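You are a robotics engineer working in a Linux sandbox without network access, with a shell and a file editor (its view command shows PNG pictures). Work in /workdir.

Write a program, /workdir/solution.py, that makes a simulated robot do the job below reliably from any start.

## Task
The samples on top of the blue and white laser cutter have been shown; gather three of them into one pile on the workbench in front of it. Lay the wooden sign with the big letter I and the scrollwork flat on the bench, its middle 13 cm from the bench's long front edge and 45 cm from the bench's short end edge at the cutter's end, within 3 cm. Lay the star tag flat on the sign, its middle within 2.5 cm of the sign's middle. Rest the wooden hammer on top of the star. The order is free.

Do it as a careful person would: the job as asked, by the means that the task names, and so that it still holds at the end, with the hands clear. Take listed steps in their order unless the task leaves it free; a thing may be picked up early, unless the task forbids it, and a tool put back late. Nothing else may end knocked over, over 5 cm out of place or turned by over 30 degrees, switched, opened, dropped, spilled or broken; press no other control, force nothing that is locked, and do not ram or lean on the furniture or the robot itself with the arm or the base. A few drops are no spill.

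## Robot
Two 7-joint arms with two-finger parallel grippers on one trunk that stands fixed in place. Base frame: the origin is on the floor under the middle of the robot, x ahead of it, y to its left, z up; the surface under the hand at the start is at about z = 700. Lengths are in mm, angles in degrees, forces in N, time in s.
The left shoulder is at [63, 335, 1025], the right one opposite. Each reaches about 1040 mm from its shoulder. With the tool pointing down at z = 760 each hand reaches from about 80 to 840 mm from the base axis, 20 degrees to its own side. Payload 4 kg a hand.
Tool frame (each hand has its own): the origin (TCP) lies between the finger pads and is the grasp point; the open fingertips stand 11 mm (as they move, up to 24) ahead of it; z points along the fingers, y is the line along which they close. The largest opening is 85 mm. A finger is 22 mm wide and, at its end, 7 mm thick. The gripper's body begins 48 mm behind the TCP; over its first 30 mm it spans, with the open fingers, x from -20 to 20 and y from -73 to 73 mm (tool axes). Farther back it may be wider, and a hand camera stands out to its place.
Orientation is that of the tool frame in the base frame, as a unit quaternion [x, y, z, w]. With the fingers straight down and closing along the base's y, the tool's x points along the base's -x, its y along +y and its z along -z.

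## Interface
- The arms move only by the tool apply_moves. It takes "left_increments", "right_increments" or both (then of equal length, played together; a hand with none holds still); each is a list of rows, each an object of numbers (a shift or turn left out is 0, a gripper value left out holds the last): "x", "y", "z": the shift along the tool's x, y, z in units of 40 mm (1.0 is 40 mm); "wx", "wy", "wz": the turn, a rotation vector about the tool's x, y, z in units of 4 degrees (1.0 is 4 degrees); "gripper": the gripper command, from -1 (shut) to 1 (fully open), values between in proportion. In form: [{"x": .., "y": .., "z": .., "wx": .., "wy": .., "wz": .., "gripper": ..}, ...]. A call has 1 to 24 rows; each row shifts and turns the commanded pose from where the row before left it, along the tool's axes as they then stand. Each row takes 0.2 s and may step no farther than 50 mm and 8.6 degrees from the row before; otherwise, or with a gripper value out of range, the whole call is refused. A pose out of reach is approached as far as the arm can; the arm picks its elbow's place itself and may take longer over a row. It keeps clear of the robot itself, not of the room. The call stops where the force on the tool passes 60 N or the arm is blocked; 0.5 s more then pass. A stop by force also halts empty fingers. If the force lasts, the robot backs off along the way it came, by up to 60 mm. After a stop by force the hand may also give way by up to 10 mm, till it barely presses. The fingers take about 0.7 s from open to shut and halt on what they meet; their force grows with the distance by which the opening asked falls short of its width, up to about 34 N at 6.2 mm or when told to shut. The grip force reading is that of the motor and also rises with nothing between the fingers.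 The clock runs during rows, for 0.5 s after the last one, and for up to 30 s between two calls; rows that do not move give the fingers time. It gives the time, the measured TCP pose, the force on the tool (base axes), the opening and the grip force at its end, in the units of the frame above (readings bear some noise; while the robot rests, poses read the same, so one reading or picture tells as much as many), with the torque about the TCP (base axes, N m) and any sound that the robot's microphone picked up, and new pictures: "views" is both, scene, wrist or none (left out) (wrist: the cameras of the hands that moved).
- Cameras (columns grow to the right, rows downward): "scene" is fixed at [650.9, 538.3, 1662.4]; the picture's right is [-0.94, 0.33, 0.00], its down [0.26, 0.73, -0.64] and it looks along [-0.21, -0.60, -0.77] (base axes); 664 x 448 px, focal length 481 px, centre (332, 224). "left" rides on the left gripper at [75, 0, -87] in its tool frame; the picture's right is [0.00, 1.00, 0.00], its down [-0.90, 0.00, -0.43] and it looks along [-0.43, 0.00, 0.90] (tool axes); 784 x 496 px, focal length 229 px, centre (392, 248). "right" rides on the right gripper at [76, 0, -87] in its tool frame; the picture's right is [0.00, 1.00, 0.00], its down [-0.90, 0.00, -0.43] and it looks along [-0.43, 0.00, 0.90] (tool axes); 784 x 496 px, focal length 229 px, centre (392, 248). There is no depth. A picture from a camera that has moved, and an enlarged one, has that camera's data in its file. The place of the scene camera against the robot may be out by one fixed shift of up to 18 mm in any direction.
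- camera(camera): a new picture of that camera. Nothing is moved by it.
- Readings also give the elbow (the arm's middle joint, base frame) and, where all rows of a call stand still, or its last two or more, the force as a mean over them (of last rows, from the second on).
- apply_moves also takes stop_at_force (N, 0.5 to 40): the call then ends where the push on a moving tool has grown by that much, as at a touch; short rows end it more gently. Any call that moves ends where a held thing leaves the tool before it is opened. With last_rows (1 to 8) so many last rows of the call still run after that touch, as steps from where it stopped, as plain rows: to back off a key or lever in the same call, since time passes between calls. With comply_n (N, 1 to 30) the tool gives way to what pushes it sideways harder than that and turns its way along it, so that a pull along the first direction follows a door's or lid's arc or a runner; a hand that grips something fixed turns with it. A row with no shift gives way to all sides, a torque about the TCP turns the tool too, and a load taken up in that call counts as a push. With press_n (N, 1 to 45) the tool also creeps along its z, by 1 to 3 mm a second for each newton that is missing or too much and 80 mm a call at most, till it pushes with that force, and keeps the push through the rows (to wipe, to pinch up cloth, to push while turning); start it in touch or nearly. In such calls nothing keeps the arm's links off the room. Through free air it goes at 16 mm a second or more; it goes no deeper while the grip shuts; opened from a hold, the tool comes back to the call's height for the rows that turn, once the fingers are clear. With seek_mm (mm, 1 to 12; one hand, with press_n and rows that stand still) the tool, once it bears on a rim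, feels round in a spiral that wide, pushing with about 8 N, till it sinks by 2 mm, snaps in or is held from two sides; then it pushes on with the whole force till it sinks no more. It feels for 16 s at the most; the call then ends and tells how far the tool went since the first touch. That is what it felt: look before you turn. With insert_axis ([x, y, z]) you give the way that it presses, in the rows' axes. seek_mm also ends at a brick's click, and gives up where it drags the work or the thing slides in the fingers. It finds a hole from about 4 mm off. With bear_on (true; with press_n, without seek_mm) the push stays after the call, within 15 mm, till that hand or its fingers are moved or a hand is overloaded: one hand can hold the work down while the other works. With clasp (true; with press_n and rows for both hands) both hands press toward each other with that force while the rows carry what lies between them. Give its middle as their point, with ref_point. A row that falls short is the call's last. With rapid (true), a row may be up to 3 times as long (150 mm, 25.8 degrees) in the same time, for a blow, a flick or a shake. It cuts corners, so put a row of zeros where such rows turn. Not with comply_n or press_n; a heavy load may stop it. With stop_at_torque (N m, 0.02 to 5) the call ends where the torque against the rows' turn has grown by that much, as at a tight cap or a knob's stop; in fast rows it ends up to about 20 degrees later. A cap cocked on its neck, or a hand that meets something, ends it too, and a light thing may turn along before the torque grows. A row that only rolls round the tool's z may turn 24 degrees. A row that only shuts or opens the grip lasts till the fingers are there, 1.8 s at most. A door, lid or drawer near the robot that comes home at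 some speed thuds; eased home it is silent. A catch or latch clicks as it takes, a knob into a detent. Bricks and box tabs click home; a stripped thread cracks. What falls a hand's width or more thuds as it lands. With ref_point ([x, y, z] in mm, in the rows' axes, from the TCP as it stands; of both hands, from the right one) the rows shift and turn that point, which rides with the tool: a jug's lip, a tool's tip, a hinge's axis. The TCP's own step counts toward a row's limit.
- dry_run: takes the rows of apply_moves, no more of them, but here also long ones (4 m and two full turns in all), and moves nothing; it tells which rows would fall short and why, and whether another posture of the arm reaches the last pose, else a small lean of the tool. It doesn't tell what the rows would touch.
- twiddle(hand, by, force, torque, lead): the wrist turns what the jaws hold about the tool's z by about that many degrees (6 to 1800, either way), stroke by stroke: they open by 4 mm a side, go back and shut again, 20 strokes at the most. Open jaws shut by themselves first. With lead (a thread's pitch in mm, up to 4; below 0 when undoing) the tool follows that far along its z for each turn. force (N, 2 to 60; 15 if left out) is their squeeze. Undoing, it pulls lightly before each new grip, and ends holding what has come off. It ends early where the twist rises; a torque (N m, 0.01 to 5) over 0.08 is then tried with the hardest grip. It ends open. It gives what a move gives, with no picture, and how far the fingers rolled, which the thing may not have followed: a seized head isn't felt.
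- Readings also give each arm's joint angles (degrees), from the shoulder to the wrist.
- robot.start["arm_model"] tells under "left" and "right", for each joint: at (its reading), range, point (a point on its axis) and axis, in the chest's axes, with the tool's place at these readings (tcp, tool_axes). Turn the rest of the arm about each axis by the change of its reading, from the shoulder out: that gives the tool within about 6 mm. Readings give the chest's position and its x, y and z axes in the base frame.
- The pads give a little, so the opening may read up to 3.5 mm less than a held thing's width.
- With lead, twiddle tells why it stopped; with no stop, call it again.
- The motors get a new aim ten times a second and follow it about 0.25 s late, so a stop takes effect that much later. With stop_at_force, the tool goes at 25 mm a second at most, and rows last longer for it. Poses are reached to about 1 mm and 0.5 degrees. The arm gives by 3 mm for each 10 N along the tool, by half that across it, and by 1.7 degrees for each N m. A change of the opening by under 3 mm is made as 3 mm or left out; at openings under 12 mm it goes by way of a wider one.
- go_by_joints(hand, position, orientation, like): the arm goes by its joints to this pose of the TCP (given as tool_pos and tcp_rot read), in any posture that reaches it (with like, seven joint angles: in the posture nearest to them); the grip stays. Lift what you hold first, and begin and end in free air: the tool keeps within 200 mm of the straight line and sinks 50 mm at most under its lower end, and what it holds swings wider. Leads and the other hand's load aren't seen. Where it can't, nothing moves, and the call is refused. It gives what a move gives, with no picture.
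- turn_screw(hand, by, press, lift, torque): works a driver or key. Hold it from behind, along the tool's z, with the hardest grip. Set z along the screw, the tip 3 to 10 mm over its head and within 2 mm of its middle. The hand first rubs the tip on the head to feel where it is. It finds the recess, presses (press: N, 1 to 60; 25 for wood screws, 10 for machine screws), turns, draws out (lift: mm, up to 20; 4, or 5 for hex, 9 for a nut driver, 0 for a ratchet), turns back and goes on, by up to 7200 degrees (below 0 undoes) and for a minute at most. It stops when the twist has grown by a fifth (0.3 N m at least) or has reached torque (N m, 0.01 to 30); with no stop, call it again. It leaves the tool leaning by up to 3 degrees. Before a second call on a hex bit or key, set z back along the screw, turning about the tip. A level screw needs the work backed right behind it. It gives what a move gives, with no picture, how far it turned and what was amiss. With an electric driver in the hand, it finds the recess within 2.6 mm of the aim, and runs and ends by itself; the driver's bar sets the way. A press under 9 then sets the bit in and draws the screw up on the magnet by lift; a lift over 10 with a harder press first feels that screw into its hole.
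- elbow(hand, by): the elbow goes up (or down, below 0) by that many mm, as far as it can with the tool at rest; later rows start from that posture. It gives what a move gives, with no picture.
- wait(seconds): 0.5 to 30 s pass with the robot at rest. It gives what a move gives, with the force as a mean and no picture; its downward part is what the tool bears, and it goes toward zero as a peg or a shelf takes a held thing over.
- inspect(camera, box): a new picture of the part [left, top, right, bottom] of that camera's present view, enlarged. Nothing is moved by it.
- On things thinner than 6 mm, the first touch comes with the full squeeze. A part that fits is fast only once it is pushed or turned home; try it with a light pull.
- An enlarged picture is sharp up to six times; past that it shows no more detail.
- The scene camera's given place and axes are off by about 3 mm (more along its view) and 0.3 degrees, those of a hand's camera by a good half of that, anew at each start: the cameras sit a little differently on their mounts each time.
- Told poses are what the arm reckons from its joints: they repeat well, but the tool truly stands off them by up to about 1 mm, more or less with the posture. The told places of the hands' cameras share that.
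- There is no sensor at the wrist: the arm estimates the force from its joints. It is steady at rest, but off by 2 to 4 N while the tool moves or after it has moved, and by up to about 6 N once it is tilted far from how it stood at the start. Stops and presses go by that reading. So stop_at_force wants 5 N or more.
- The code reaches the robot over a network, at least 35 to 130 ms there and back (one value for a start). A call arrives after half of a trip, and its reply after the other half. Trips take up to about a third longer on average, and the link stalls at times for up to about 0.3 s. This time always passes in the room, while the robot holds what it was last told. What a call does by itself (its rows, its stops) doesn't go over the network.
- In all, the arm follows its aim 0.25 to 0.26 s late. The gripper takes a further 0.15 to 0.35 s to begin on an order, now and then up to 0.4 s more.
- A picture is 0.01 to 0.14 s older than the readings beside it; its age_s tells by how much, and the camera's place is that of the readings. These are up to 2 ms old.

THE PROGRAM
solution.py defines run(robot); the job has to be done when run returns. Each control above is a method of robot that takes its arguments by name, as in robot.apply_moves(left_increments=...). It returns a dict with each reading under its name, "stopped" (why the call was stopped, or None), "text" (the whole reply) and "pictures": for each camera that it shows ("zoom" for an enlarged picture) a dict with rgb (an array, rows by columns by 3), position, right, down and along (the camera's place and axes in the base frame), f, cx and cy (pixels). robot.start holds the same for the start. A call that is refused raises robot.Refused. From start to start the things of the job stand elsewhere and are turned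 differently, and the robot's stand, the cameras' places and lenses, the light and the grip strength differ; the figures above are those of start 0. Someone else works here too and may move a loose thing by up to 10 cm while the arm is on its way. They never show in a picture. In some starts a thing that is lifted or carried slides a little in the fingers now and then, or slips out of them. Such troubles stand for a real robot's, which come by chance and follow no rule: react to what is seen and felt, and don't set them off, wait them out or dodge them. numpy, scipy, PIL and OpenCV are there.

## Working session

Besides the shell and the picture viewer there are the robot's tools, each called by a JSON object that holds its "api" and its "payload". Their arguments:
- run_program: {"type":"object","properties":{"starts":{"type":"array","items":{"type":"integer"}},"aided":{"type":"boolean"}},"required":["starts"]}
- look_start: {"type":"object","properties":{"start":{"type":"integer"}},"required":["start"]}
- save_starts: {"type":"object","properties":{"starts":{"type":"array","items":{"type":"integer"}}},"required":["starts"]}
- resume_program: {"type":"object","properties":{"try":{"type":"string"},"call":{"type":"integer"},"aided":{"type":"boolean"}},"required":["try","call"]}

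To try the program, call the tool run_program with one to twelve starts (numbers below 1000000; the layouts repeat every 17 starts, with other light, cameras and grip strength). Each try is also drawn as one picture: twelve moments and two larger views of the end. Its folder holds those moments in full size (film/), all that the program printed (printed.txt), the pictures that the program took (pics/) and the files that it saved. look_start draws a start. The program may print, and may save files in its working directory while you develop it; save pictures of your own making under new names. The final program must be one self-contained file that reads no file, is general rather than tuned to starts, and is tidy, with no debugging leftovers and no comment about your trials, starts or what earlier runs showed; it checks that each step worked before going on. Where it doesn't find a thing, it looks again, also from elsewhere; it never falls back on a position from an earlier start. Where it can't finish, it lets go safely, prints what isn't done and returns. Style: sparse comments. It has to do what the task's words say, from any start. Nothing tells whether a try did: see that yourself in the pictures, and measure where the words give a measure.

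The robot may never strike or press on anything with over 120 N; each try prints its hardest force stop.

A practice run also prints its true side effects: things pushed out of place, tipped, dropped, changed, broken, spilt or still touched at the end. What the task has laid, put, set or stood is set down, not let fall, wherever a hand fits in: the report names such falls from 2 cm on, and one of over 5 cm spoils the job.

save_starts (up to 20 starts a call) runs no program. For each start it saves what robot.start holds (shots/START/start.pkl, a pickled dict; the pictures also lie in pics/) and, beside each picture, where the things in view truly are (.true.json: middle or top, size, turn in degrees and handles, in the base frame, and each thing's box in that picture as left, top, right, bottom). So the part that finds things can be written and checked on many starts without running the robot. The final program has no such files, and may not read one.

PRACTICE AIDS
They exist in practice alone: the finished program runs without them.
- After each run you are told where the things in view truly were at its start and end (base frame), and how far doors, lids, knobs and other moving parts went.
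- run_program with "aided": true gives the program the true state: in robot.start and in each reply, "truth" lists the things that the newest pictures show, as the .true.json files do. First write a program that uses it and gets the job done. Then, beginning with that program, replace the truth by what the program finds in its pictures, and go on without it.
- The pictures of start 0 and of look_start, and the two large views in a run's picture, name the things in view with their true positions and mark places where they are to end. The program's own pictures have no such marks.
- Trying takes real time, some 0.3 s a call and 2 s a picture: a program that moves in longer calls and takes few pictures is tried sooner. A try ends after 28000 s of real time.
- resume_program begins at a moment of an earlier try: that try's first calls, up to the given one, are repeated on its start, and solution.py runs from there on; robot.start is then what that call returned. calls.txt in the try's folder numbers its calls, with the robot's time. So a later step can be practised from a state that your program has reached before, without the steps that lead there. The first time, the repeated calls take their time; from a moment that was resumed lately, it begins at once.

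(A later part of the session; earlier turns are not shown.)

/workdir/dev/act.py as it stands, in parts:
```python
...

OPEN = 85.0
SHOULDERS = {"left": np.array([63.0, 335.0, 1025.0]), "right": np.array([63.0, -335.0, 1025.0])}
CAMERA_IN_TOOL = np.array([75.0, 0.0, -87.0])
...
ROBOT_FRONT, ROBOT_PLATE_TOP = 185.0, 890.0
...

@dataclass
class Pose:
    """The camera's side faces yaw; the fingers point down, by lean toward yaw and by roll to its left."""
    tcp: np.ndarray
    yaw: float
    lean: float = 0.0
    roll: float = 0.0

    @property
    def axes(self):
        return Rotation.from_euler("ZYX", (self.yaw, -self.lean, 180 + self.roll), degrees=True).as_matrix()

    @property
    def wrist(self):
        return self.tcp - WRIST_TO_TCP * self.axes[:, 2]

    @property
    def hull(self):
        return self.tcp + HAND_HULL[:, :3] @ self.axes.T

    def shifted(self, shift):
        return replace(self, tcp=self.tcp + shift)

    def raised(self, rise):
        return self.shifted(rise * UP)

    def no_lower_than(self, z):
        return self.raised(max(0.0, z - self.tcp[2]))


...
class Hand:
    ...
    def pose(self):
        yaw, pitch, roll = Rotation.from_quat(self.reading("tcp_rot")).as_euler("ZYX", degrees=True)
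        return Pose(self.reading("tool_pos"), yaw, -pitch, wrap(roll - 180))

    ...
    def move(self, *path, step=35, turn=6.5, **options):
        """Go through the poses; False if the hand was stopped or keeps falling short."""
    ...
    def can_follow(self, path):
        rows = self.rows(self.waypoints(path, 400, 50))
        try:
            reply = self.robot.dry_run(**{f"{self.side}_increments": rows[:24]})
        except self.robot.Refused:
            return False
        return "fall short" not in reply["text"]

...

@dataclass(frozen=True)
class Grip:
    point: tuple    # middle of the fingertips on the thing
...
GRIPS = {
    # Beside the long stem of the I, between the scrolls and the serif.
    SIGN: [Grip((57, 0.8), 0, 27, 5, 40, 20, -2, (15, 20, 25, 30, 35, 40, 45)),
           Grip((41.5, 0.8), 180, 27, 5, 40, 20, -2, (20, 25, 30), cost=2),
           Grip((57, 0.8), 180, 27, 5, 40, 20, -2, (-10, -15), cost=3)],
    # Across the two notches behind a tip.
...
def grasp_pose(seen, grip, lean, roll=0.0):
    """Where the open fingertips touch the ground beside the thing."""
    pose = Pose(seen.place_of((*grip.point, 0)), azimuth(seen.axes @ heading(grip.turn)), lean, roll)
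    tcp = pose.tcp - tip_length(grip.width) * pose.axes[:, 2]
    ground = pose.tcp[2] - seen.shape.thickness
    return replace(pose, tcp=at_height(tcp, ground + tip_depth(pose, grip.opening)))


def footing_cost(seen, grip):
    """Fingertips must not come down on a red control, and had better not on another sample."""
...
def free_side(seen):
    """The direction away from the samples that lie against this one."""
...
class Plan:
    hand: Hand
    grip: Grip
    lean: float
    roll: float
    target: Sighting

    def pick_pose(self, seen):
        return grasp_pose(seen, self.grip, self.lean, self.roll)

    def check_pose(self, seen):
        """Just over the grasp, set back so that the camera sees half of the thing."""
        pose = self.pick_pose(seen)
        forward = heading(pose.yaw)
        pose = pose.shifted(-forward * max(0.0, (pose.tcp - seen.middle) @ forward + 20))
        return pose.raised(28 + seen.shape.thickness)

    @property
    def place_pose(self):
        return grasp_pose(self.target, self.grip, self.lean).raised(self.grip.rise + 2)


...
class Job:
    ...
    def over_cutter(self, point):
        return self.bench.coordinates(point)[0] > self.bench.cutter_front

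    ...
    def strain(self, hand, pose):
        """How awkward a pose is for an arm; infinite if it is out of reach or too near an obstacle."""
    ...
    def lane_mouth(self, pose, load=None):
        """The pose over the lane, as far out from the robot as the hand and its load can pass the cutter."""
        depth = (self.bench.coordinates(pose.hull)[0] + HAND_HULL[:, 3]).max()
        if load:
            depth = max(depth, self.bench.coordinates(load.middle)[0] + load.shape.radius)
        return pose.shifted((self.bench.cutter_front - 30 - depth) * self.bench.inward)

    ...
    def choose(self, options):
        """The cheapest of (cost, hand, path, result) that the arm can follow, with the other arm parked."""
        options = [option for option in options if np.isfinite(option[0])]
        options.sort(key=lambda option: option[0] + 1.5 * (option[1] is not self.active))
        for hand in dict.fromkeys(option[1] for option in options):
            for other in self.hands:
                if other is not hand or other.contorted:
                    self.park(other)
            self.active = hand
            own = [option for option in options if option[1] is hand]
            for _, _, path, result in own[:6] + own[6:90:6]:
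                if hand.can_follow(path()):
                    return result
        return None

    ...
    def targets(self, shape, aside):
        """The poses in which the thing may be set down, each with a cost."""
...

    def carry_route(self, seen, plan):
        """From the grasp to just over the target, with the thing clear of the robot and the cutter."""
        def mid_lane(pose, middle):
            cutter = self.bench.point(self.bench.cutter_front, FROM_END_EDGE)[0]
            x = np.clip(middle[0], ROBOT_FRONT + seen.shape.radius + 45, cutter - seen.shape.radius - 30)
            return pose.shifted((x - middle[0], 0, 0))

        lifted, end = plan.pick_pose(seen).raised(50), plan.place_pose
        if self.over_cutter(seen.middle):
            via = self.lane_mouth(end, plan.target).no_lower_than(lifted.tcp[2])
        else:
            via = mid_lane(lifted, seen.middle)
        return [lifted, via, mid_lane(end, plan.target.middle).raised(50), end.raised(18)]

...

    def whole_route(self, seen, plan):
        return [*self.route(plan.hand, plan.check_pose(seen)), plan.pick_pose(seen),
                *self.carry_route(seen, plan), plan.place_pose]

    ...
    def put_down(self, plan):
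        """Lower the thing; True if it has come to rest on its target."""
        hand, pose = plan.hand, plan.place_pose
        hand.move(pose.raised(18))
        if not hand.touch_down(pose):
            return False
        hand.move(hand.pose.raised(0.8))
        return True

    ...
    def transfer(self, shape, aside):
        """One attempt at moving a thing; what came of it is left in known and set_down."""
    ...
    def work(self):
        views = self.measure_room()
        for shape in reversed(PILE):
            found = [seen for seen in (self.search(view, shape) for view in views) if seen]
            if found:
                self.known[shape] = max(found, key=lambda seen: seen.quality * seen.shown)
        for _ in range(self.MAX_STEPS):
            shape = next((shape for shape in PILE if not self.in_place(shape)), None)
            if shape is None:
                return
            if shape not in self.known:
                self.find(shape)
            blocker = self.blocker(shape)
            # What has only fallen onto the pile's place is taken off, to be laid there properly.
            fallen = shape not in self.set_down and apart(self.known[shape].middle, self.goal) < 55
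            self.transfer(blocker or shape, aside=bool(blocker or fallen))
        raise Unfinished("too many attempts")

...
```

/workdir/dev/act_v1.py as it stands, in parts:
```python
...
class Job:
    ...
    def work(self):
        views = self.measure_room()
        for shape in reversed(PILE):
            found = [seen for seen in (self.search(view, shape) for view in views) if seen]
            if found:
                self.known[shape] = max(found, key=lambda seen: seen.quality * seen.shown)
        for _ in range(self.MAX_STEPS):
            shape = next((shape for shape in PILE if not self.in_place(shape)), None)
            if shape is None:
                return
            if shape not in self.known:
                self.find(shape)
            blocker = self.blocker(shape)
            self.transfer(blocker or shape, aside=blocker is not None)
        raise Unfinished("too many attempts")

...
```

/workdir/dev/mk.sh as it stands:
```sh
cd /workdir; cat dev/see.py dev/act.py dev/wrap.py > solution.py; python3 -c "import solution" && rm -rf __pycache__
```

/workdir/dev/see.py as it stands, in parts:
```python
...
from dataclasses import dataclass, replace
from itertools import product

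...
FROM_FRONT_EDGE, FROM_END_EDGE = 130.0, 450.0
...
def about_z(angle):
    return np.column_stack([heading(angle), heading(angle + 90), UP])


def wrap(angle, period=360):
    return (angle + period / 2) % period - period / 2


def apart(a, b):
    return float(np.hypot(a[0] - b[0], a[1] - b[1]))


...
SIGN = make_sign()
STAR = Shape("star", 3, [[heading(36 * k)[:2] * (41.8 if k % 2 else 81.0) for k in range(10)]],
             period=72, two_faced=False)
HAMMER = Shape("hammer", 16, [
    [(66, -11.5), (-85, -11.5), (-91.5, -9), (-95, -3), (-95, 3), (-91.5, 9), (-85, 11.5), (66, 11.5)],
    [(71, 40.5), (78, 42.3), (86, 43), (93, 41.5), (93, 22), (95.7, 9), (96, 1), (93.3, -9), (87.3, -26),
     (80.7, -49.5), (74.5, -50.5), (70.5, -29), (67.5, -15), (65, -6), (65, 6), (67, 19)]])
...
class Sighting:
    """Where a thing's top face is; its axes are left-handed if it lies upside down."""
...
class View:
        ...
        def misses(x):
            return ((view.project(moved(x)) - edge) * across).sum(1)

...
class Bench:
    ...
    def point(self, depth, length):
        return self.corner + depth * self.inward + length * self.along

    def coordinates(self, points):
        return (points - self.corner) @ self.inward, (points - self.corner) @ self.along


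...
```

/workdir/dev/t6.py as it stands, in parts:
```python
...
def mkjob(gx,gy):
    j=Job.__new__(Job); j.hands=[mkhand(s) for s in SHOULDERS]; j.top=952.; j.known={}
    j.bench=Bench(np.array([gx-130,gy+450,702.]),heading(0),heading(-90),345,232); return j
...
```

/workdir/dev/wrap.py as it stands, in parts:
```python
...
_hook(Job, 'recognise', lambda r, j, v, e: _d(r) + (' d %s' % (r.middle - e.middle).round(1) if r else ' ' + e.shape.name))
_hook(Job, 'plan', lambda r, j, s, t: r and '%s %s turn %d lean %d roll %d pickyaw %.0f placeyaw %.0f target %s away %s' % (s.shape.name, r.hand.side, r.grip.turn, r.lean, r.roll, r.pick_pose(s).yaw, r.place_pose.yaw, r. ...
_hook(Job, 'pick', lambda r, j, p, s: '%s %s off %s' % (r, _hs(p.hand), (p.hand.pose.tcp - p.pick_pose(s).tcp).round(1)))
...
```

View /workdir/runs/019_start48/film.png

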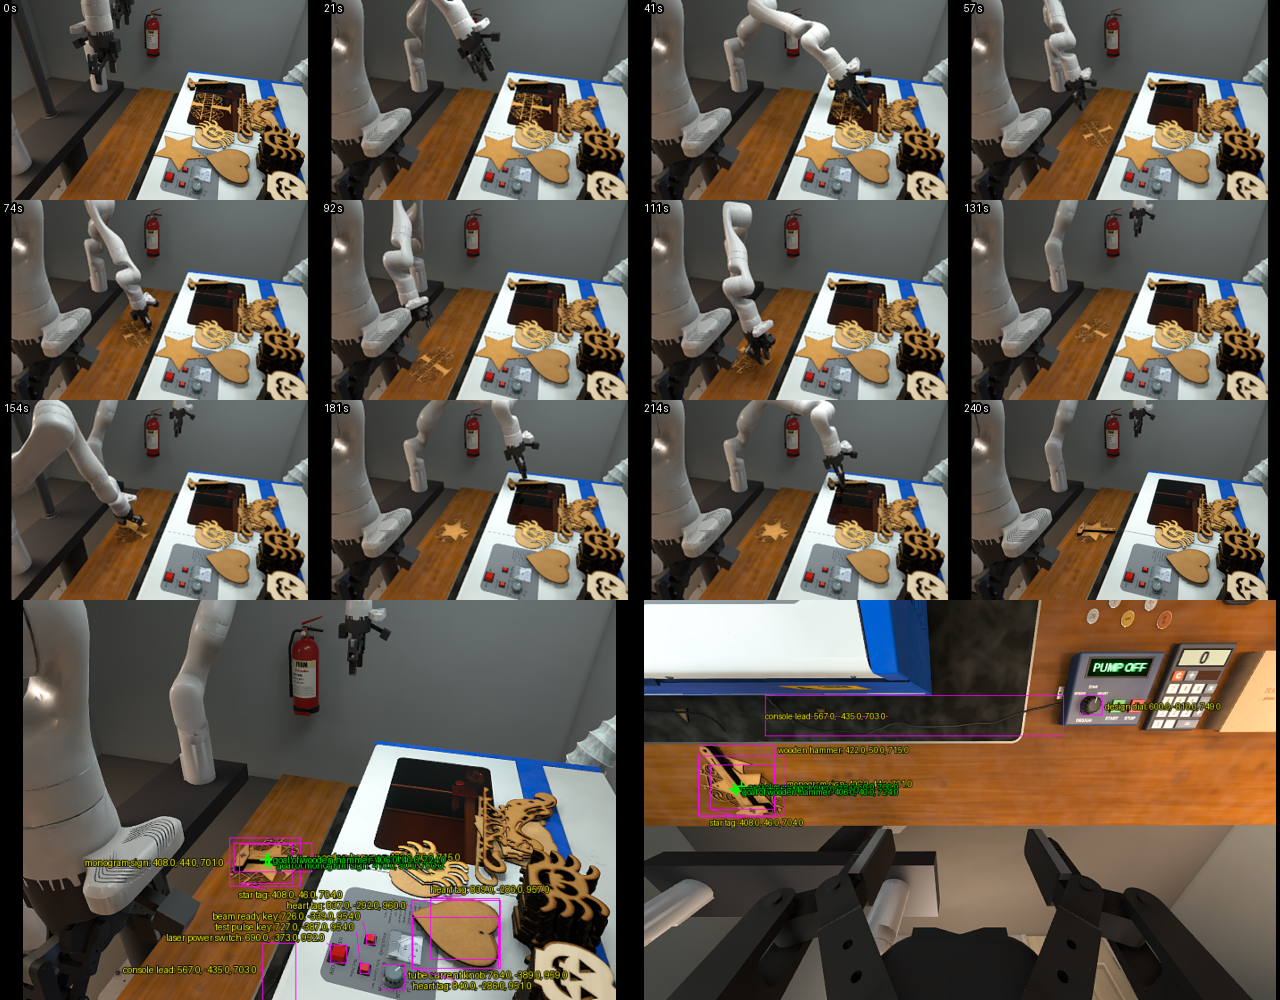

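```bash
cd /workdir && cp solution.py dev/final_v1.py && cp dev/act.py dev/act_v2.py && python3 - <<'E'
s=open('dev/act.py').read()
def rep(a,b):
    global s
    assert s.count(a)==1,a
    s=s.replace(a,b)
rep("""    target: Sighting

    def pick_pose""","""    target: Sighting
    beside: np.ndarray  # from the target to where the thing is brought down

    def pick_pose""")
rep("OPEN = 85.0\n","OPEN, HOVER = 85.0, 12.0\n")
rep("""            for _, _, path, result in own[:6] + own[6:90:6]:
                if hand.can_follow(path()):
                    return result
""","""            for rank in np.unique(np.geomspace(1, len(own), 20).round().astype(int)):
                _, _, path, result = own[rank - 1]
                if hand.can_follow(path()):
                    return result
""")
rep('''        """The cheapest of (cost, hand, path, result) that the arm can follow, with the other arm parked."""''',
    '''        """A cheap one of (cost, hand, path, result) that the arm can follow, with the other arm parked."""''')
old=s[s.index("    def carry_route"):s.index("    def whole_route")]
new='''    def descents(self, seen):
        """Where to bring a thing down, each with a cost: beside the pile, so that a slip cannot land on it."""
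        if not self.over_cutter(seen.middle):
            return [(np.zeros(3), 0.0)]
        side = np.copysign(1, self.bench.coordinates(seen.middle)[1] - FROM_END_EDGE)
        clear = seen.shape.radius + (50 if seen.shape is SIGN else SIGN.radius)
        return [(side * share * clear * self.bench.along, cost) for share, cost in ((1, 0.0), (0.65, 2.0), (0, 8.0))]

    def carry_route(self, seen, plan):
        """From the grasp to just over the target, clear of the robot and the cutter and low over the bench."""
        def mid_lane(pose, middle):
            cutter = self.bench.point(self.bench.cutter_front, FROM_END_EDGE)[0]
            x = np.clip(middle[0], ROBOT_FRONT + seen.shape.radius + 45, cutter - seen.shape.radius - 30)
            return pose.shifted((x - middle[0], 0, 0))

        tops = [other.middle[2] for other in self.known.values()
                if other.shape is not seen.shape and not self.over_cutter(other.middle)]
        start, end = plan.pick_pose(seen), plan.place_pose
        low = end.raised(HOVER + max([plan.target.base, *tops]) - plan.target.base)
        if self.over_cutter(seen.middle):
            lifted = start.raised(50)
            via = self.lane_mouth(end, plan.target).shifted(plan.beside).no_lower_than(lifted.tcp[2])
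        else:
            lifted = start.raised(plan.grip.rise + HOVER + 2).no_lower_than(low.tcp[2])
            via = mid_lane(lifted, seen.middle)
        return [lifted, via, mid_lane(low, plan.target.middle).shifted(plan.beside), low]

    def plan(self, seen, targets):
        def end_cost(hand, pose, beside):
            return (self.strain(hand, pose) + self.strain(hand, pose.shifted(beside))) / 2

        options = []
        for hand, grip in product(self.hands, GRIPS[seen.shape]):
            fixed = grip.cost + footing_cost(seen, grip) + self.misses[hand, grip]
            for rank, lean in enumerate(grip.leans):
                ends = [(cost + extra + end_cost(hand, grasp_pose(target, grip, lean), beside), target, beside)
                        for (target, cost), (beside, extra) in product(targets, self.descents(seen))]
                for roll in grip.rolls:
                    pick = grasp_pose(seen, grip, lean, roll)
                    start = fixed + 0.6 * rank + abs(roll) / 4 + self.strain(hand, pick.raised(35))
                    for end, target, beside in ends if np.isfinite(start) else ():
                        plan = Plan(hand, grip, lean, roll, target, beside)
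                        cost = start + end + abs(wrap(target.yaw - seen.yaw)) / 200
                        options.append((cost, hand, lambda plan=plan: self.whole_route(seen, plan), plan))
        return self.choose(options)

'''
s=s.replace(old,new)
rep("        hand.move(pose.raised(18))\n","        hand.move(pose.raised(HOVER))\n")
rep("""            # What has only fallen onto the pile's place is taken off, to be laid there properly.
            fallen = shape not in self.set_down and apart(self.known[shape].middle, self.goal) < 55
            self.transfer(blocker or shape, aside=bool(blocker or fallen))
""","""            self.transfer(blocker or shape, aside=blocker is not None)
""")
rep("""    @property
    def axes(self):
        return Rotation.from_euler("ZYX", (self.yaw""","""    @cached_property
    def axes(self):
        return Rotation.from_euler("ZYX", (self.yaw""")
rep("@dataclass\nclass Pose:","@dataclass(frozen=True)\nclass Pose:")
open('dev/act.py','w').write(s)
s=open('dev/see.py').read()
s=s.replace("from itertools import product","from functools import cached_property\nfrom itertools import product")
open('dev/see.py','w').write(s)
s=open('dev/wrap.py').read()
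s=s.replace("target %s away %s' % (","target %s by %.0f' % (").replace("free_side(s).round(1)[:2]))","r.beside[1]))")
open('dev/wrap.py','w').write(s)
E
sh dev/mk.sh; cat dev/see.py dev/act.py > dev/prog.py
cat > dev/t10.py <<'E'
# offline: best plan per layout, without dry runs
import sys,time; sys.path.insert(0,'dev')
from t6 import *
prog.footing_cost=lambda *a:0
def best(j,options):
    o=sorted([x for x in options if np.isfinite(x[0])],key=lambda x:x[0]); return o[0] if o else None
Job.choose=best
L=[(360,100,700,221,29),(410,100,775,279,-15),(310,50,640,188,11),(310,150,626,317,105),(360,100,740,255,-103),(360,150,706,308,-46),(410,100,726,198,164),(360,150,789,339,20),(310,150,656,321,-130),(310,100,752,285,-13),(410,50,740,185,-159),(410,150,858,319,162)]
for gx,gy,hx,hy,ha in L:
    j=mkjob(gx,gy); j.misses=Counter(); out=[]; t=time.time()
    for sh,p,yaw in ((SIGN,(gx+359,gy-51),0),(STAR,(gx+285,gy-321),-5),(HAMMER,(hx,hy),ha)):
        s=Sighting(sh,np.array([*p,952+sh.thickness]),about_z(yaw)); j.known[sh]=s
        c,h,_,pl=j.plan(s,j.targets(sh,False)); j.known[sh]=pl.target
        out.append('%s c%.1f t%d l%d r%d y%.0f by%.0f'%(h.side[0],c,pl.grip.turn,pl.lean,pl.roll,pl.place_pose.yaw,pl.beside[1]))
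    print(gx,gy,' | '.join(out),'%.1fs'%(time.time()-t))
E
python3 dev/t10.py
```

```text
360 100 l c3.0 t0 l25 r0 y36 by-155 | r c1.2 t72 l30 r0 y108 by-186 | l c3.5 t0 l20 r0 y-144 by207 0.9s
410 100 l c3.4 t0 l35 r0 y36 by-155 | r c0.9 t72 l30 r0 y96 by-186 | l c3.2 t0 l20 r0 y-84 by207 0.8s
310 50 l c2.2 t0 l25 r0 y24 by-155 | r c2.1 t0 l30 r0 y120 by-186 | l c4.2 t0 l20 r0 y-132 by207 0.9s
310 150 l c2.8 t0 l15 r0 y24 by-155 | r c1.2 t72 l30 r0 y120 by-186 | l c5.8 t0 l20 r0 y-132 by207 0.9s
360 100 l c3.0 t0 l25 r0 y36 by-155 | r c1.2 t72 l30 r0 y108 by-186 | l c5.6 t0 l0 r12 y-72 by207 0.9s
360 150 l c2.6 t0 l25 r0 y60 by-155 | r c0.9 t72 l30 r0 y108 by-186 | l c4.0 t0 l20 r0 y-132 by207 0.8s
410 100 l c3.4 t0 l35 r0 y36 by-155 | r c0.9 t72 l30 r0 y96 by-186 | l c2.0 t180 l10 r0 y-120 by207 0.9s
360 150 l c2.6 t0 l25 r0 y60 by-155 | r c0.9 t72 l30 r0 y108 by-186 | l c5.5 t0 l20 r0 y-132 by207 0.9s
310 150 l c2.8 t0 l15 r0 y24 by-155 | r c1.2 t72 l30 r0 y120 by-186 | l c7.0 t180 l30 r0 y-108 by207 0.9s
310 100 l c2.2 t0 l20 r0 y60 by-155 | l c1.5 t288 l30 r0 y-120 by-186 | l c5.0 t0 l20 r0 y-144 by207 0.9s
410 50 r c4.1 t0 l40 r0 y-48 by-155 | r c1.0 t0 l30 r0 y96 by-186 | l c2.8 t180 l10 r0 y-120 by207 0.9s
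410 150 l c3.4 t0 l35 r0 y48 by-155 | r c0.8 t72 l30 r0 y96 by-186 | l c3.5 t180 l30 r0 y-120 by207 0.9s
```

{"api": "run_program", "payload": {"starts": [48,37,35,51,56,46,49,45], "aided": true}}

```text
start 48: the program ran to its end; ended at 188 s after 106 calls; force stops 0; side effects: none; picture: runs/020_start48/film.png
truly, at the start (base frame, mm): monogram sign middle [769.0, -1.0, 951.0], turned -90.0 degrees; bench front top [410.0, -670.0, 700.0], turned -90.0 degrees; star tag middle [701.0, -274.0, 951.0], turned -90.0 degrees; wooden hammer middle [740.0, 185.0, 959.0], turned -159.0 degrees; laser power switch middle [690.0, -373.0, 952.0], turned to 11.0 degrees (shut -11.0, open 11.0); beam ready key middle [726.0, -339.0, 954.0], slid to -0.0 (shut 0.0, open 3.0); pumpkin tag middle [790.0, -175.0, 951.0], turned -90.0 degrees; spider cutout middle [798.0, -159.0, 957.0], turned -36.0 degrees; test pulse key middle [727.0, -387.0, 954.0], slid to -0.0 (shut 0.0, open 3.0); spider cutout middle [797.0, -163.0, 954.0], turned -38.0 degrees; tube current knob middle [764.0, -389.0, 959.0], turned to 81.0 degrees (shut 0.0, open 270.0)
truly, at the end (base frame, mm): monogram sign middle [405.0, 42.0, 701.0], turned -86.0 degrees; bench front top [410.0, -670.0, 700.0], turned -90.0 degrees; star tag middle [407.0, 42.0, 704.0], turned 12.0 degrees; wooden hammer middle [406.0, 18.0, 715.0], turned 60.0 degrees; laser power switch middle [690.0, -373.0, 952.0], turned to 11.0 degrees (shut -11.0, open 11.0); test pulse key middle [727.0, -387.0, 954.0], slid to -0.0 (shut 0.0, open 3.0); tube current knob middle [764.0, -389.0, 959.0], turned to 81.0 degrees (shut 0.0, open 270.0); beam ready key middle [726.0, -339.0, 954.0],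 slid to -0.0 (shut 0.0, open 3.0); console lead middle [567.0, -435.0, 703.0]; design dial middle [600.0, -810.0, 749.0], turned to 50.0 degrees (shut 0.0, open 100.0); heart tag middle [837.0, -292.0, 960.0], turned -90.0 degrees; heart tag middle [839.0, -286.0, 957.0], turned -87.0 degrees; heart tag middle [840.0, -286.0, 951.0], turned -87.0 degrees
truly, parts that move: laser power switch turns from -11 (shut) to 11 (open) degrees: 11 at the start, 11 to 11 on the way, 11 at the end; beam ready key slides from 0 (shut) to 3 (open) mm: -0 at the start, -0 to -0 on the way, -0 at the end; test pulse key slides from 0 (shut) to 3 (open) mm: -0 at the start, -0 to -0 on the way, -0 at the end; tube current knob turns from 0 (shut) to 270 (open) degrees: 81 at the start, 81 to 81 on the way, 81 at the end; design dial turns from 0 (shut) to 100 (open) degrees: 50 at the start, 50 to 50 on the way, 50 at the end; laser lid turns from 0 (shut) to 100 (open) degrees: -0 at the start, -0 to -0 on the way, -0 at the end
The pile is complete.

start 37: the program ran to its end; ended at 154 s after 91 calls; force stops 0; side effects: none; picture: runs/020_start37/film.png
truly, at the start (base frame, mm): monogram sign middle [669.0, 99.0, 951.0], turned -90.0 degrees; bench front top [310.0, -570.0, 700.0], turned -90.0 degrees; star tag middle [601.0, -174.0, 951.0], turned -90.0 degrees; wooden hammer middle [626.0, 317.0, 959.0], turned 105.0 degrees; laser power switch middle [590.0, -273.0, 952.0], turned to 11.0 degrees (shut -11.0, open 11.0); beam ready key middle [627.0, -239.0, 954.0], slid to -0.0 (shut 0.0, open 3.0); test pulse key middle [627.0, -287.0, 954.0], slid to -0.0 (shut 0.0, open 3.0); pumpkin tag middle [690.0, -75.0, 951.0], turned -90.0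 degrees; laser lid middle [672.0, 153.0, 945.0], turned to -0.0 degrees (shut 0.0, open 100.0); spider cutout middle [698.0, -59.0, 957.0], turned -36.0 degrees; spider cutout middle [697.0, -63.0, 954.0], turned -38.0 degrees; tube current knob middle [665.0, -289.0, 959.0], turned to 81.0 degrees (shut 0.0, open 270.0)
truly, at the end (base frame, mm): monogram sign middle [312.0, 145.0, 701.0], turned -75.0 degrees; bench front top [310.0, -570.0, 700.0], turned -90.0 degrees; star tag middle [316.0, 140.0, 704.0], turned -133.0 degrees; wooden hammer middle [312.0, 128.0, 715.0], turned 61.0 degrees; test pulse key middle [627.0, -287.0, 954.0], slid to -0.0 (shut 0.0, open 3.0); laser power switch middle [590.0, -273.0, 952.0], turned to 11.0 degrees (shut -11.0, open 11.0); tube current knob middle [665.0, -289.0, 959.0], turned to 81.0 degrees (shut 0.0, open 270.0); beam ready key middle [627.0, -239.0, 954.0], slid to -0.0 (shut 0.0, open 3.0); design dial middle [500.0, -710.0, 749.0], turned to 50.0 degrees (shut 0.0, open 100.0); start key middle [498.0, -767.0, 740.0], slid to -0.0 (shut 0.0, open 3.0); plywood pumpkin face middle [855.0, -305.0, 1041.0], turned -99.0 degrees; pumpkin face cutout middle [856.0, -303.0, 1033.0], turned -98.0 degrees; pumpkin face cutout middle [856.0, -303.0, 1030.0], turned -98.0 degrees; pumpkin face cutout middle [856.0, -303.0, 1027.0], turned -97.0 degrees; pumpkin face cutout middle [856.0, -303.0, 1024.0], turned -98.0 degrees; pumpkin face cutout middle [856.0, -299.0, 1038.0], turned -98.0 degrees
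truly, parts that move: laser power switch turns from -11 (shut) to 11 (open) degrees: 11 at the start, 11 to 11 on the way, 11 at the end; beam ready key slides from 0 (shut) to 3 (open) mm: -0 at the start, -0 to -0 on the way, -0 at the end; test pulse key slides from 0 (shut) to 3 (open) mm: -0 at the start, -0 to -0 on the way, -0 at the end; laser lid turns from 0 (shut) to 100 (open) degrees: -0 at the start, -0 to -0 on the way, -0 at the end; tube current knob turns from 0 (shut) to 270 (open) degrees: 81 at the start, 81 to 81 on the way, 81 at the end; design dial turns from 0 (shut) to 100 (open) degrees: 50 at the start, 50 to 50 on the way, 50 at the end; pump switch turns from -11 (shut) to 11 (open) degrees: -11 at the start, -11 to -11 on the way, -11 at the end; start key slides from 0 (shut) to 3 (open) mm: -0 at the start, -0 to -0 on the way, -0 at the end
The pile is complete.

start 35: the program ran to its end; ended at 193 s after 112 calls; force stops 0; side effects: none; picture: runs/020_start35/film.png
truly, at the start (base frame, mm): monogram sign middle [769.0, 49.0, 951.0], turned -90.0 degrees; bench front top [410.0, -620.0, 700.0], turned -90.0 degrees; star tag middle [701.0, -224.0, 951.0], turned -90.0 degrees; wooden hammer middle [775.0, 279.0, 959.0], turned -15.0 degrees; laser power switch middle [690.0, -323.0, 952.0], turned to 11.0 degrees (shut -11.0, open 11.0); beam ready key middle [727.0, -289.0, 954.0], slid to -0.0 (shut 0.0, open 3.0); pumpkin tag middle [790.0, -125.0, 951.0], turned -90.0 degrees; spider cutout middle [798.0, -109.0, 957.0], turned -36.0 degrees; spider cutout middle [797.0, -113.0, 954.0], turned -38.0 degrees; test pulse key middle [727.0, -337.0, 954.0], slid to -0.0 (shut 0.0, open 3.0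); tube current knob middle [765.0, -339.0, 959.0], turned to 81.0 degrees (shut 0.0, open 270.0); laser lid middle [772.0, 103.0, 945.0], turned to -0.0 degrees (shut 0.0, open 100.0)
truly, at the end (base frame, mm): monogram sign middle [413.0, 94.0, 701.0], turned -53.0 degrees; bench front top [410.0, -620.0, 700.0], turned -90.0 degrees; star tag middle [412.0, 98.0, 704.0], turned 12.0 degrees; wooden hammer middle [404.0, 105.0, 715.0], turned -83.0 degrees; laser power switch middle [690.0, -323.0, 952.0], turned to 11.0 degrees (shut -11.0, open 11.0); tube current knob middle [765.0, -339.0, 959.0], turned to 81.0 degrees (shut 0.0, open 270.0); design dial middle [600.0, -760.0, 749.0], turned to 50.0 degrees (shut 0.0, open 100.0); console lead middle [567.0, -385.0, 703.0]; white string middle [589.0, 397.0, 701.0]; start key middle [598.0, -817.0, 740.0], slid to -0.0 (shut 0.0, open 3.0)
truly, parts that move: laser power switch turns from -11 (shut) to 11 (open) degrees: 11 at the start, 11 to 11 on the way, 11 at the end; beam ready key slides from 0 (shut) to 3 (open) mm: -0 at the start, -0 to -0 on the way, -0 at the end; test pulse key slides from 0 (shut) to 3 (open) mm: -0 at the start, -0 to -0 on the way, -0 at the end; tube current knob turns from 0 (shut) to 270 (open) degrees: 81 at the start, 81 to 81 on the way, 81 at the end; laser lid turns from 0 (shut) to 100 (open) degrees: -0 at the start, -0 to -0 on the way, -0 at the end; design dial turns from 0 (shut) to 100 (open) degrees: 50 at the start, 50 to 50 on the way, 50 at the end; start key slides from 0 (shut) to 3 (open) mm: -0 at the start, -0 to -0 on the way, -0 at the end
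The pile is complete.

start 51: the program ran to its end; ended at 207 s after 123 calls; force stops 0; side effects: none; picture: runs/020_start51/film.png
truly, at the start (base frame, mm): monogram sign middle [719.0, 49.0, 951.0], turned -90.0 degrees; bench front top [360.0, -620.0, 700.0], turned -90.0 degrees; star tag middle [651.0, -224.0, 951.0], turned -90.0 degrees; wooden hammer middle [700.0, 221.0, 959.0], turned 29.0 degrees; laser power switch middle [640.0, -323.0, 952.0], turned to 11.0 degrees (shut -11.0, open 11.0); beam ready key middle [677.0, -289.0, 954.0], slid to -0.0 (shut 0.0, open 3.0); pumpkin tag middle [740.0, -125.0, 951.0], turned -90.0 degrees; spider cutout middle [748.0, -109.0, 957.0], turned -36.0 degrees; spider cutout middle [747.0, -113.0, 954.0], turned -38.0 degrees; test pulse key middle [677.0, -337.0, 954.0], slid to -0.0 (shut 0.0, open 3.0); tube current knob middle [715.0, -339.0, 959.0], turned to 81.0 degrees (shut 0.0, open 270.0); heart tag middle [787.0, -242.0, 960.0], turned -90.0 degrees; heart tag middle [789.0, -236.0, 957.0], turned -87.0 degrees; heart tag middle [789.0, -236.0, 954.0], turned -87.0 degrees; heart tag middle [790.0, -236.0, 951.0], turned -87.0 degrees; laser lid middle [722.0, 103.0, 945.0], turned to -0.0 degrees (shut 0.0, open 100.0)
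truly, at the end (base frame, mm): monogram sign middle [357.0, 90.0, 701.0], turned -51.0 degrees; bench front top [360.0, -620.0, 700.0], turned -90.0 degrees; star tag middle [361.0, 85.0, 704.0], turned -120.0 degrees; wooden hammer middle [368.0, 108.0, 715.0], turned -143.0 degrees; laser power switch middle [640.0, -323.0, 952.0], turned to 11.0 degrees (shut -11.0, open 11.0); test pulse key middle [677.0, -337.0, 954.0], slid to -0.0 (shut 0.0, open 3.0); tube current knob middle [715.0, -339.0, 959.0], turned to 81.0 degrees (shut 0.0, open 270.0); beam ready key middle [677.0, -289.0, 954.0], slid to -0.0 (shut 0.0, open 3.0); design dial middle [550.0, -760.0, 749.0], turned to 50.0 degrees (shut 0.0, open 100.0); white string middle [539.0, 397.0, 701.0]; console lead middle [517.0, -385.0, 703.0]; heart tag middle [787.0, -242.0, 960.0], turned -90.0 degrees; start key middle [548.0, -817.0, 740.0], slid to -0.0 (shut 0.0, open 3.0); heart tag middle [789.0, -236.0, 957.0], turned -87.0 degrees
truly, parts that move: laser power switch turns from -11 (shut) to 11 (open) degrees: 11 at the start, 11 to 11 on the way, 11 at the end; beam ready key slides from 0 (shut) to 3 (open) mm: -0 at the start, -0 to -0 on the way, -0 at the end; test pulse key slides from 0 (shut) to 3 (open) mm: -0 at the start, -0 to -0 on the way, -0 at the end; tube current knob turns from 0 (shut) to 270 (open) degrees: 81 at the start, 81 to 81 on the way, 81 at the end; laser lid turns from 0 (shut) to 100 (open) degrees: -0 at the start, -0 to -0 on the way, -0 at the end; design dial turns from 0 (shut) to 100 (open) degrees: 50 at the start, 50 to 50 on the way, 50 at the end; start key slides from 0 (shut) to 3 (open) mm: -0 at the start, -0 to -0 on the way, -0 at the end
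The pile is complete.

start 56: the program ran to its end; ended at 531 s after 359 calls; force stops 0; side effects: none; picture: runs/020_start56/film.png
truly, at the start (base frame, mm): monogram sign middle [719.0, 49.0, 951.0], turned -90.0 degrees; bench front top [360.0, -620.0, 700.0], turned -90.0 degrees; star tag middle [651.0, -224.0, 951.0], turned -90.0 degrees; wooden hammer middle [740.0, 255.0, 959.0], turned -103.0 degrees; laser power switch middle [640.0, -323.0, 952.0], turned to 11.0 degrees (shut -11.0, open 11.0); beam ready key middle [677.0, -289.0, 954.0], slid to -0.0 (shut 0.0, open 3.0); laser lid middle [722.0, 103.0, 945.0], turned to -0.0 degrees (shut 0.0, open 100.0)
truly, at the end (base frame, mm): monogram sign middle [362.0, 92.0, 701.0], turned -64.0 degrees; bench front top [360.0, -620.0, 700.0], turned -90.0 degrees; star tag middle [365.0, 99.0, 704.0], turned 11.0 degrees; wooden hammer middle [375.0, 105.0, 715.0], turned -156.0 degrees; laser power switch middle [640.0, -323.0, 952.0], turned to 11.0 degrees (shut -11.0, open 11.0); test pulse key middle [677.0, -337.0, 954.0], slid to -0.0 (shut 0.0, open 3.0); tube current knob middle [715.0, -339.0, 959.0], turned to 81.0 degrees (shut 0.0, open 270.0); beam ready key middle [677.0, -289.0, 954.0], slid to -0.0 (shut 0.0, open 3.0); design dial middle [550.0, -760.0, 749.0], turned to 50.0 degrees (shut 0.0, open 100.0); white string middle [539.0, 397.0, 701.0]; console lead middle [517.0, -385.0, 703.0]; heart tag middle [787.0, -242.0, 960.0], turned -90.0 degrees; start key middle [548.0, -817.0, 740.0], slid to -0.0 (shut 0.0, open 3.0); heart tag middle [789.0, -236.0, 957.0], turned -87.0 degrees
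truly, parts that move: laser power switch turns from -11 (shut) to 11 (open) degrees: 11 at the start, 11 to 11 on the way, 11 at the end; beam ready key slides from 0 (shut) to 3 (open) mm: -0 at the start, -0 to -0 on the way, -0 at the end; laser lid turns from 0 (shut) to 100 (open) degrees: -0 at the start, -0 to -0 on the way, -0 at the end; test pulse key slides from 0 (shut) to 3 (open) mm: -0 at the start, -0 to -0 on the way, -0 at the end; tube current knob turns from 0 (shut) to 270 (open) degrees: 81 at the start, 81 to 81 on the way, 81 at the end; design dial turns from 0 (shut) to 100 (open) degrees: 50 at the start, 50 to 50 on the way, 50 at the end; start key slides from 0 (shut) to 3 (open) mm: -0 at the start, -0 to -0 on the way, -0 at the end
The pile is complete.

start 46: the program ran to its end; ended at 245 s after 155 calls; force stops 0; side effects: none; picture: runs/020_start46/film.png
truly, at the start (base frame, mm): monogram sign middle [656.0, 87.0, 951.0], turned -90.0 degrees; bench front top [310.0, -620.0, 700.0], turned -90.0 degrees; star tag middle [601.0, -224.0, 951.0], turned -90.0 degrees; wooden hammer middle [752.0, 285.0, 959.0], turned -13.0 degrees; laser power switch middle [590.0, -323.0, 952.0], turned to 11.0 degrees (shut -11.0, open 11.0); beam ready key middle [627.0, -289.0, 954.0], slid to -0.0 (shut 0.0, open 3.0); pumpkin tag middle [690.0, -125.0, 951.0], turned -90.0 degrees; spider cutout middle [698.0, -109.0, 957.0], turned -36.0 degrees; spider cutout middle [697.0, -113.0, 954.0], turned -38.0 degrees; test pulse key middle [627.0, -337.0, 954.0], slid to -0.0 (shut 0.0, open 3.0); tube current knob middle [665.0, -339.0, 959.0], turned to 81.0 degrees (shut 0.0, open 270.0); heart tag middle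 [737.0, -242.0, 960.0], turned -90.0 degrees; heart tag middle [739.0, -236.0, 957.0], turned -87.0 degrees; heart tag middle [739.0, -236.0, 954.0], turned -87.0 degrees; heart tag middle [740.0, -236.0, 951.0], turned -87.0 degrees; laser lid middle [672.0, 103.0, 945.0], turned to -0.0 degrees (shut 0.0, open 100.0)
truly, at the end (base frame, mm): monogram sign middle [316.0, 94.0, 701.0], turned -26.0 degrees; bench front top [310.0, -620.0, 700.0], turned -90.0 degrees; star tag middle [321.0, 81.0, 704.0], turned -132.0 degrees; wooden hammer middle [326.0, 103.0, 715.0], turned -143.0 degrees; laser power switch middle [590.0, -323.0, 952.0], turned to 11.0 degrees (shut -11.0, open 11.0); test pulse key middle [627.0, -337.0, 954.0], slid to -0.0 (shut 0.0, open 3.0); tube current knob middle [665.0, -339.0, 959.0], turned to 81.0 degrees (shut 0.0, open 270.0); beam ready key middle [627.0, -289.0, 954.0], slid to -0.0 (shut 0.0, open 3.0); ammeter needle middle [670.0, -281.0, 953.0], turned to 0.0 degrees (shut 0.0, open 84.0); design dial middle [500.0, -760.0, 749.0], turned to 50.0 degrees (shut 0.0, open 100.0); heart tag middle [737.0, -242.0, 960.0], turned -90.0 degrees; heart tag middle [739.0, -236.0, 957.0], turned -87.0 degrees; white string middle [489.0, 397.0, 701.0]; console lead middle [468.0, -385.0, 703.0]; start key middle [498.0, -817.0, 740.0], slid to -0.0 (shut 0.0, open 3.0); coin middle [650.0, -745.0, 701.0], turned -90.0 degrees
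truly, parts that move: laser power switch turns from -11 (shut) to 11 (open) degrees: 11 at the start, 11 to 11 on the way, 11 at the end; beam ready key slides from 0 (shut) to 3 (open) mm: -0 at the start, -0 to -0 on the way, -0 at the end; test pulse key slides from 0 (shut) to 3 (open) mm: -0 at the start, -0 to -0 on the way, -0 at the end; tube current knob turns from 0 (shut) to 270 (open) degrees: 81 at the start, 81 to 81 on the way, 81 at the end; laser lid turns from 0 (shut) to 100 (open) degrees: -0 at the start, -0 to -0 on the way, -0 at the end; design dial turns from 0 (shut) to 100 (open) degrees: 50 at the start, 50 to 50 on the way, 50 at the end; ammeter needle turns from 0 (shut) to 84 (open) degrees: 0 at the start, 0 to 0 on the way, 0 at the end; start key slides from 0 (shut) to 3 (open) mm: -0 at the start, -0 to -0 on the way, -0 at the end
The pile is complete.

start 49: the program ran to its end; ended at 188 s after 105 calls; force stops 0; side effects: none; picture: runs/020_start49/film.png
truly, at the start (base frame, mm): monogram sign middle [722.0, 126.0, 951.0], turned -90.0 degrees; bench front top [410.0, -570.0, 700.0], turned -90.0 degrees; star tag middle [701.0, -174.0, 951.0], turned -90.0 degrees; wooden hammer middle [858.0, 319.0, 959.0], turned 162.0 degrees; laser power switch middle [690.0, -273.0, 952.0], turned to 11.0 degrees (shut -11.0, open 11.0); beam ready key middle [727.0, -239.0, 954.0], slid to -0.0 (shut 0.0, open 3.0)
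truly, at the end (base frame, mm): monogram sign middle [410.0, 137.0, 701.0], turned -65.0 degrees; bench front top [410.0, -570.0, 700.0], turned -90.0 degrees; star tag middle [410.0, 144.0, 704.0], turned 12.0 degrees; wooden hammer middle [407.0, 118.0, 715.0], turned 62.0 degrees; laser power switch middle [690.0, -273.0, 952.0], turned to 11.0 degrees (shut -11.0, open 11.0); test pulse key middle [727.0, -287.0, 954.0], slid to -0.0 (shut 0.0, open 3.0); tube current knob middle [765.0, -289.0, 959.0], turned to 81.0 degrees (shut 0.0, open 270.0); design dial middle [600.0, -710.0, 749.0], turned to 50.0 degrees (shut 0.0, open 100.0); beam ready key middle [727.0, -239.0, 954.0], slid to -0.0 (shut 0.0, open 3.0); white string middle [589.0, 447.0, 701.0]; start key middle [598.0, -767.0, 740.0], slid to -0.0 (shut 0.0, open 3.0); console lead middle [567.0, -335.0, 703.0]; stop key middle [598.0, -805.0, 740.0], slid to -0.0 (shut 0.0, open 3.0)
truly, parts that move: laser power switch turns from -11 (shut) to 11 (open) degrees: 11 at the start, 11 to 11 on the way, 11 at the end; beam ready key slides from 0 (shut) to 3 (open) mm: -0 at the start, -0 to -0 on the way, -0 at the end; test pulse key slides from 0 (shut) to 3 (open) mm: -0 at the start, -0 to -0 on the way, -0 at the end; tube current knob turns from 0 (shut) to 270 (open) degrees: 81 at the start, 81 to 81 on the way, 81 at the end; design dial turns from 0 (shut) to 100 (open) degrees: 50 at the start, 50 to 50 on the way, 50 at the end; start key slides from 0 (shut) to 3 (open) mm: -0 at the start, -0 to -0 on the way, -0 at the end; stop key slides from 0 (shut) to 3 (open) mm: -0 at the start, -0 to -0 on the way, -0 at the end; laser lid turns from 0 (shut) to 100 (open) degrees: -0 at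 the start, -0 to -0 on the way, -0 at the end
The pile is complete.

start 45: the program ran to its end; ended at 165 s after 94 calls; force stops 0; side effects: none; picture: runs/020_start45/film.png
truly, at the start (base frame, mm): monogram sign middle [669.0, 99.0, 951.0], turned -90.0 degrees; bench front top [310.0, -570.0, 700.0], turned -90.0 degrees; star tag middle [601.0, -174.0, 951.0], turned -90.0 degrees; wooden hammer middle [656.0, 321.0, 959.0], turned -130.0 degrees; beam ready key middle [627.0, -239.0, 954.0], slid to -0.0 (shut 0.0, open 3.0); laser power switch middle [590.0, -273.0, 952.0], turned to 11.0 degrees (shut -11.0, open 11.0); pumpkin tag middle [690.0, -75.0, 951.0], turned -90.0 degrees; spider cutout middle [698.0, -59.0, 957.0], turned -36.0 degrees; spider cutout middle [697.0, -63.0, 954.0], turned -38.0 degrees; test pulse key middle [627.0, -287.0, 954.0], slid to -0.0 (shut 0.0, open 3.0); tube current knob middle [665.0, -289.0, 959.0], turned to 81.0 degrees (shut 0.0, open 270.0); heart tag middle [737.0, -192.0, 960.0], turned -90.0 degrees; heart tag middle [739.0, -186.0, 957.0], turned -87.0 degrees; heart tag middle [739.0, -186.0, 954.0], turned -87.0 degrees; heart tag middle [740.0, -186.0, 951.0], turned -87.0 degrees; laser lid middle [672.0, 153.0, 945.0], turned to -0.0 degrees (shut 0.0, open 100.0)
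truly, at the end (base frame, mm): monogram sign middle [312.0, 144.0, 701.0], turned -75.0 degrees; bench front top [310.0, -570.0, 700.0], turned -90.0 degrees; star tag middle [316.0, 141.0, 704.0], turned -132.0 degrees; wooden hammer middle [305.0, 163.0, 715.0], turned -83.0 degrees; test pulse key middle [627.0, -287.0, 954.0], slid to -0.0 (shut 0.0, open 3.0); laser power switch middle [590.0, -273.0, 952.0], turned to 11.0 degrees (shut -11.0, open 11.0); tube current knob middle [665.0, -289.0, 959.0], turned to 81.0 degrees (shut 0.0, open 270.0); beam ready key middle [627.0, -239.0, 954.0], slid to -0.0 (shut 0.0, open 3.0); design dial middle [500.0, -710.0, 749.0], turned to 50.0 degrees (shut 0.0, open 100.0); start key middle [498.0, -767.0, 740.0], slid to -0.0 (shut 0.0, open 3.0); pump switch middle [752.0, -771.0, 839.0], turned to -11.0 degrees (shut -11.0, open 11.0); stop key middle [498.0, -805.0, 740.0], slid to -0.0 (shut 0.0, open 3.0); coin middle [650.0, -695.0, 701.0], turned -90.0 degrees; pumpkin face cutout middle [856.0, -298.0, 954.0], turned -90.0 degrees; console lead middle [467.0, -335.0, 703.0]; pumpkin face cutout middle [856.0, -298.0, 951.0], turned -90.0 degrees
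truly, parts that move: beam ready key slides from 0 (shut) to 3 (open) mm: -0 at the start, -0 to -0 on the way, -0 at the end; laser power switch turns from -11 (shut) to 11 (open) degrees: 11 at the start, 11 to 11 on the way, 11 at the end; test pulse key slides from 0 (shut) to 3 (open) mm: -0 at the start, -0 to -0 on the way, -0 at the end; tube current knob turns from 0 (shut) to 270 (open) degrees: 81 at the start, 81 to 81 on the way, 81 at the end; laser lid turns from 0 (shut) to 100 (open) degrees: -0 at the start, -0 to -0 on the way, -0 at the end; design dial turns from 0 (shut) to 100 (open) degrees: 50 at the start, 50 to 50 on the way, 50 at the end; start key slides from 0 (shut) to 3 (open) mm: -0 at the start, -0 to -0 on the way, -0 at the end; pump switch turns from -11 (shut) to 11 (open) degrees: -11 at the start, -11 to -11 on the way, -11 at the end
The pile is complete.
```

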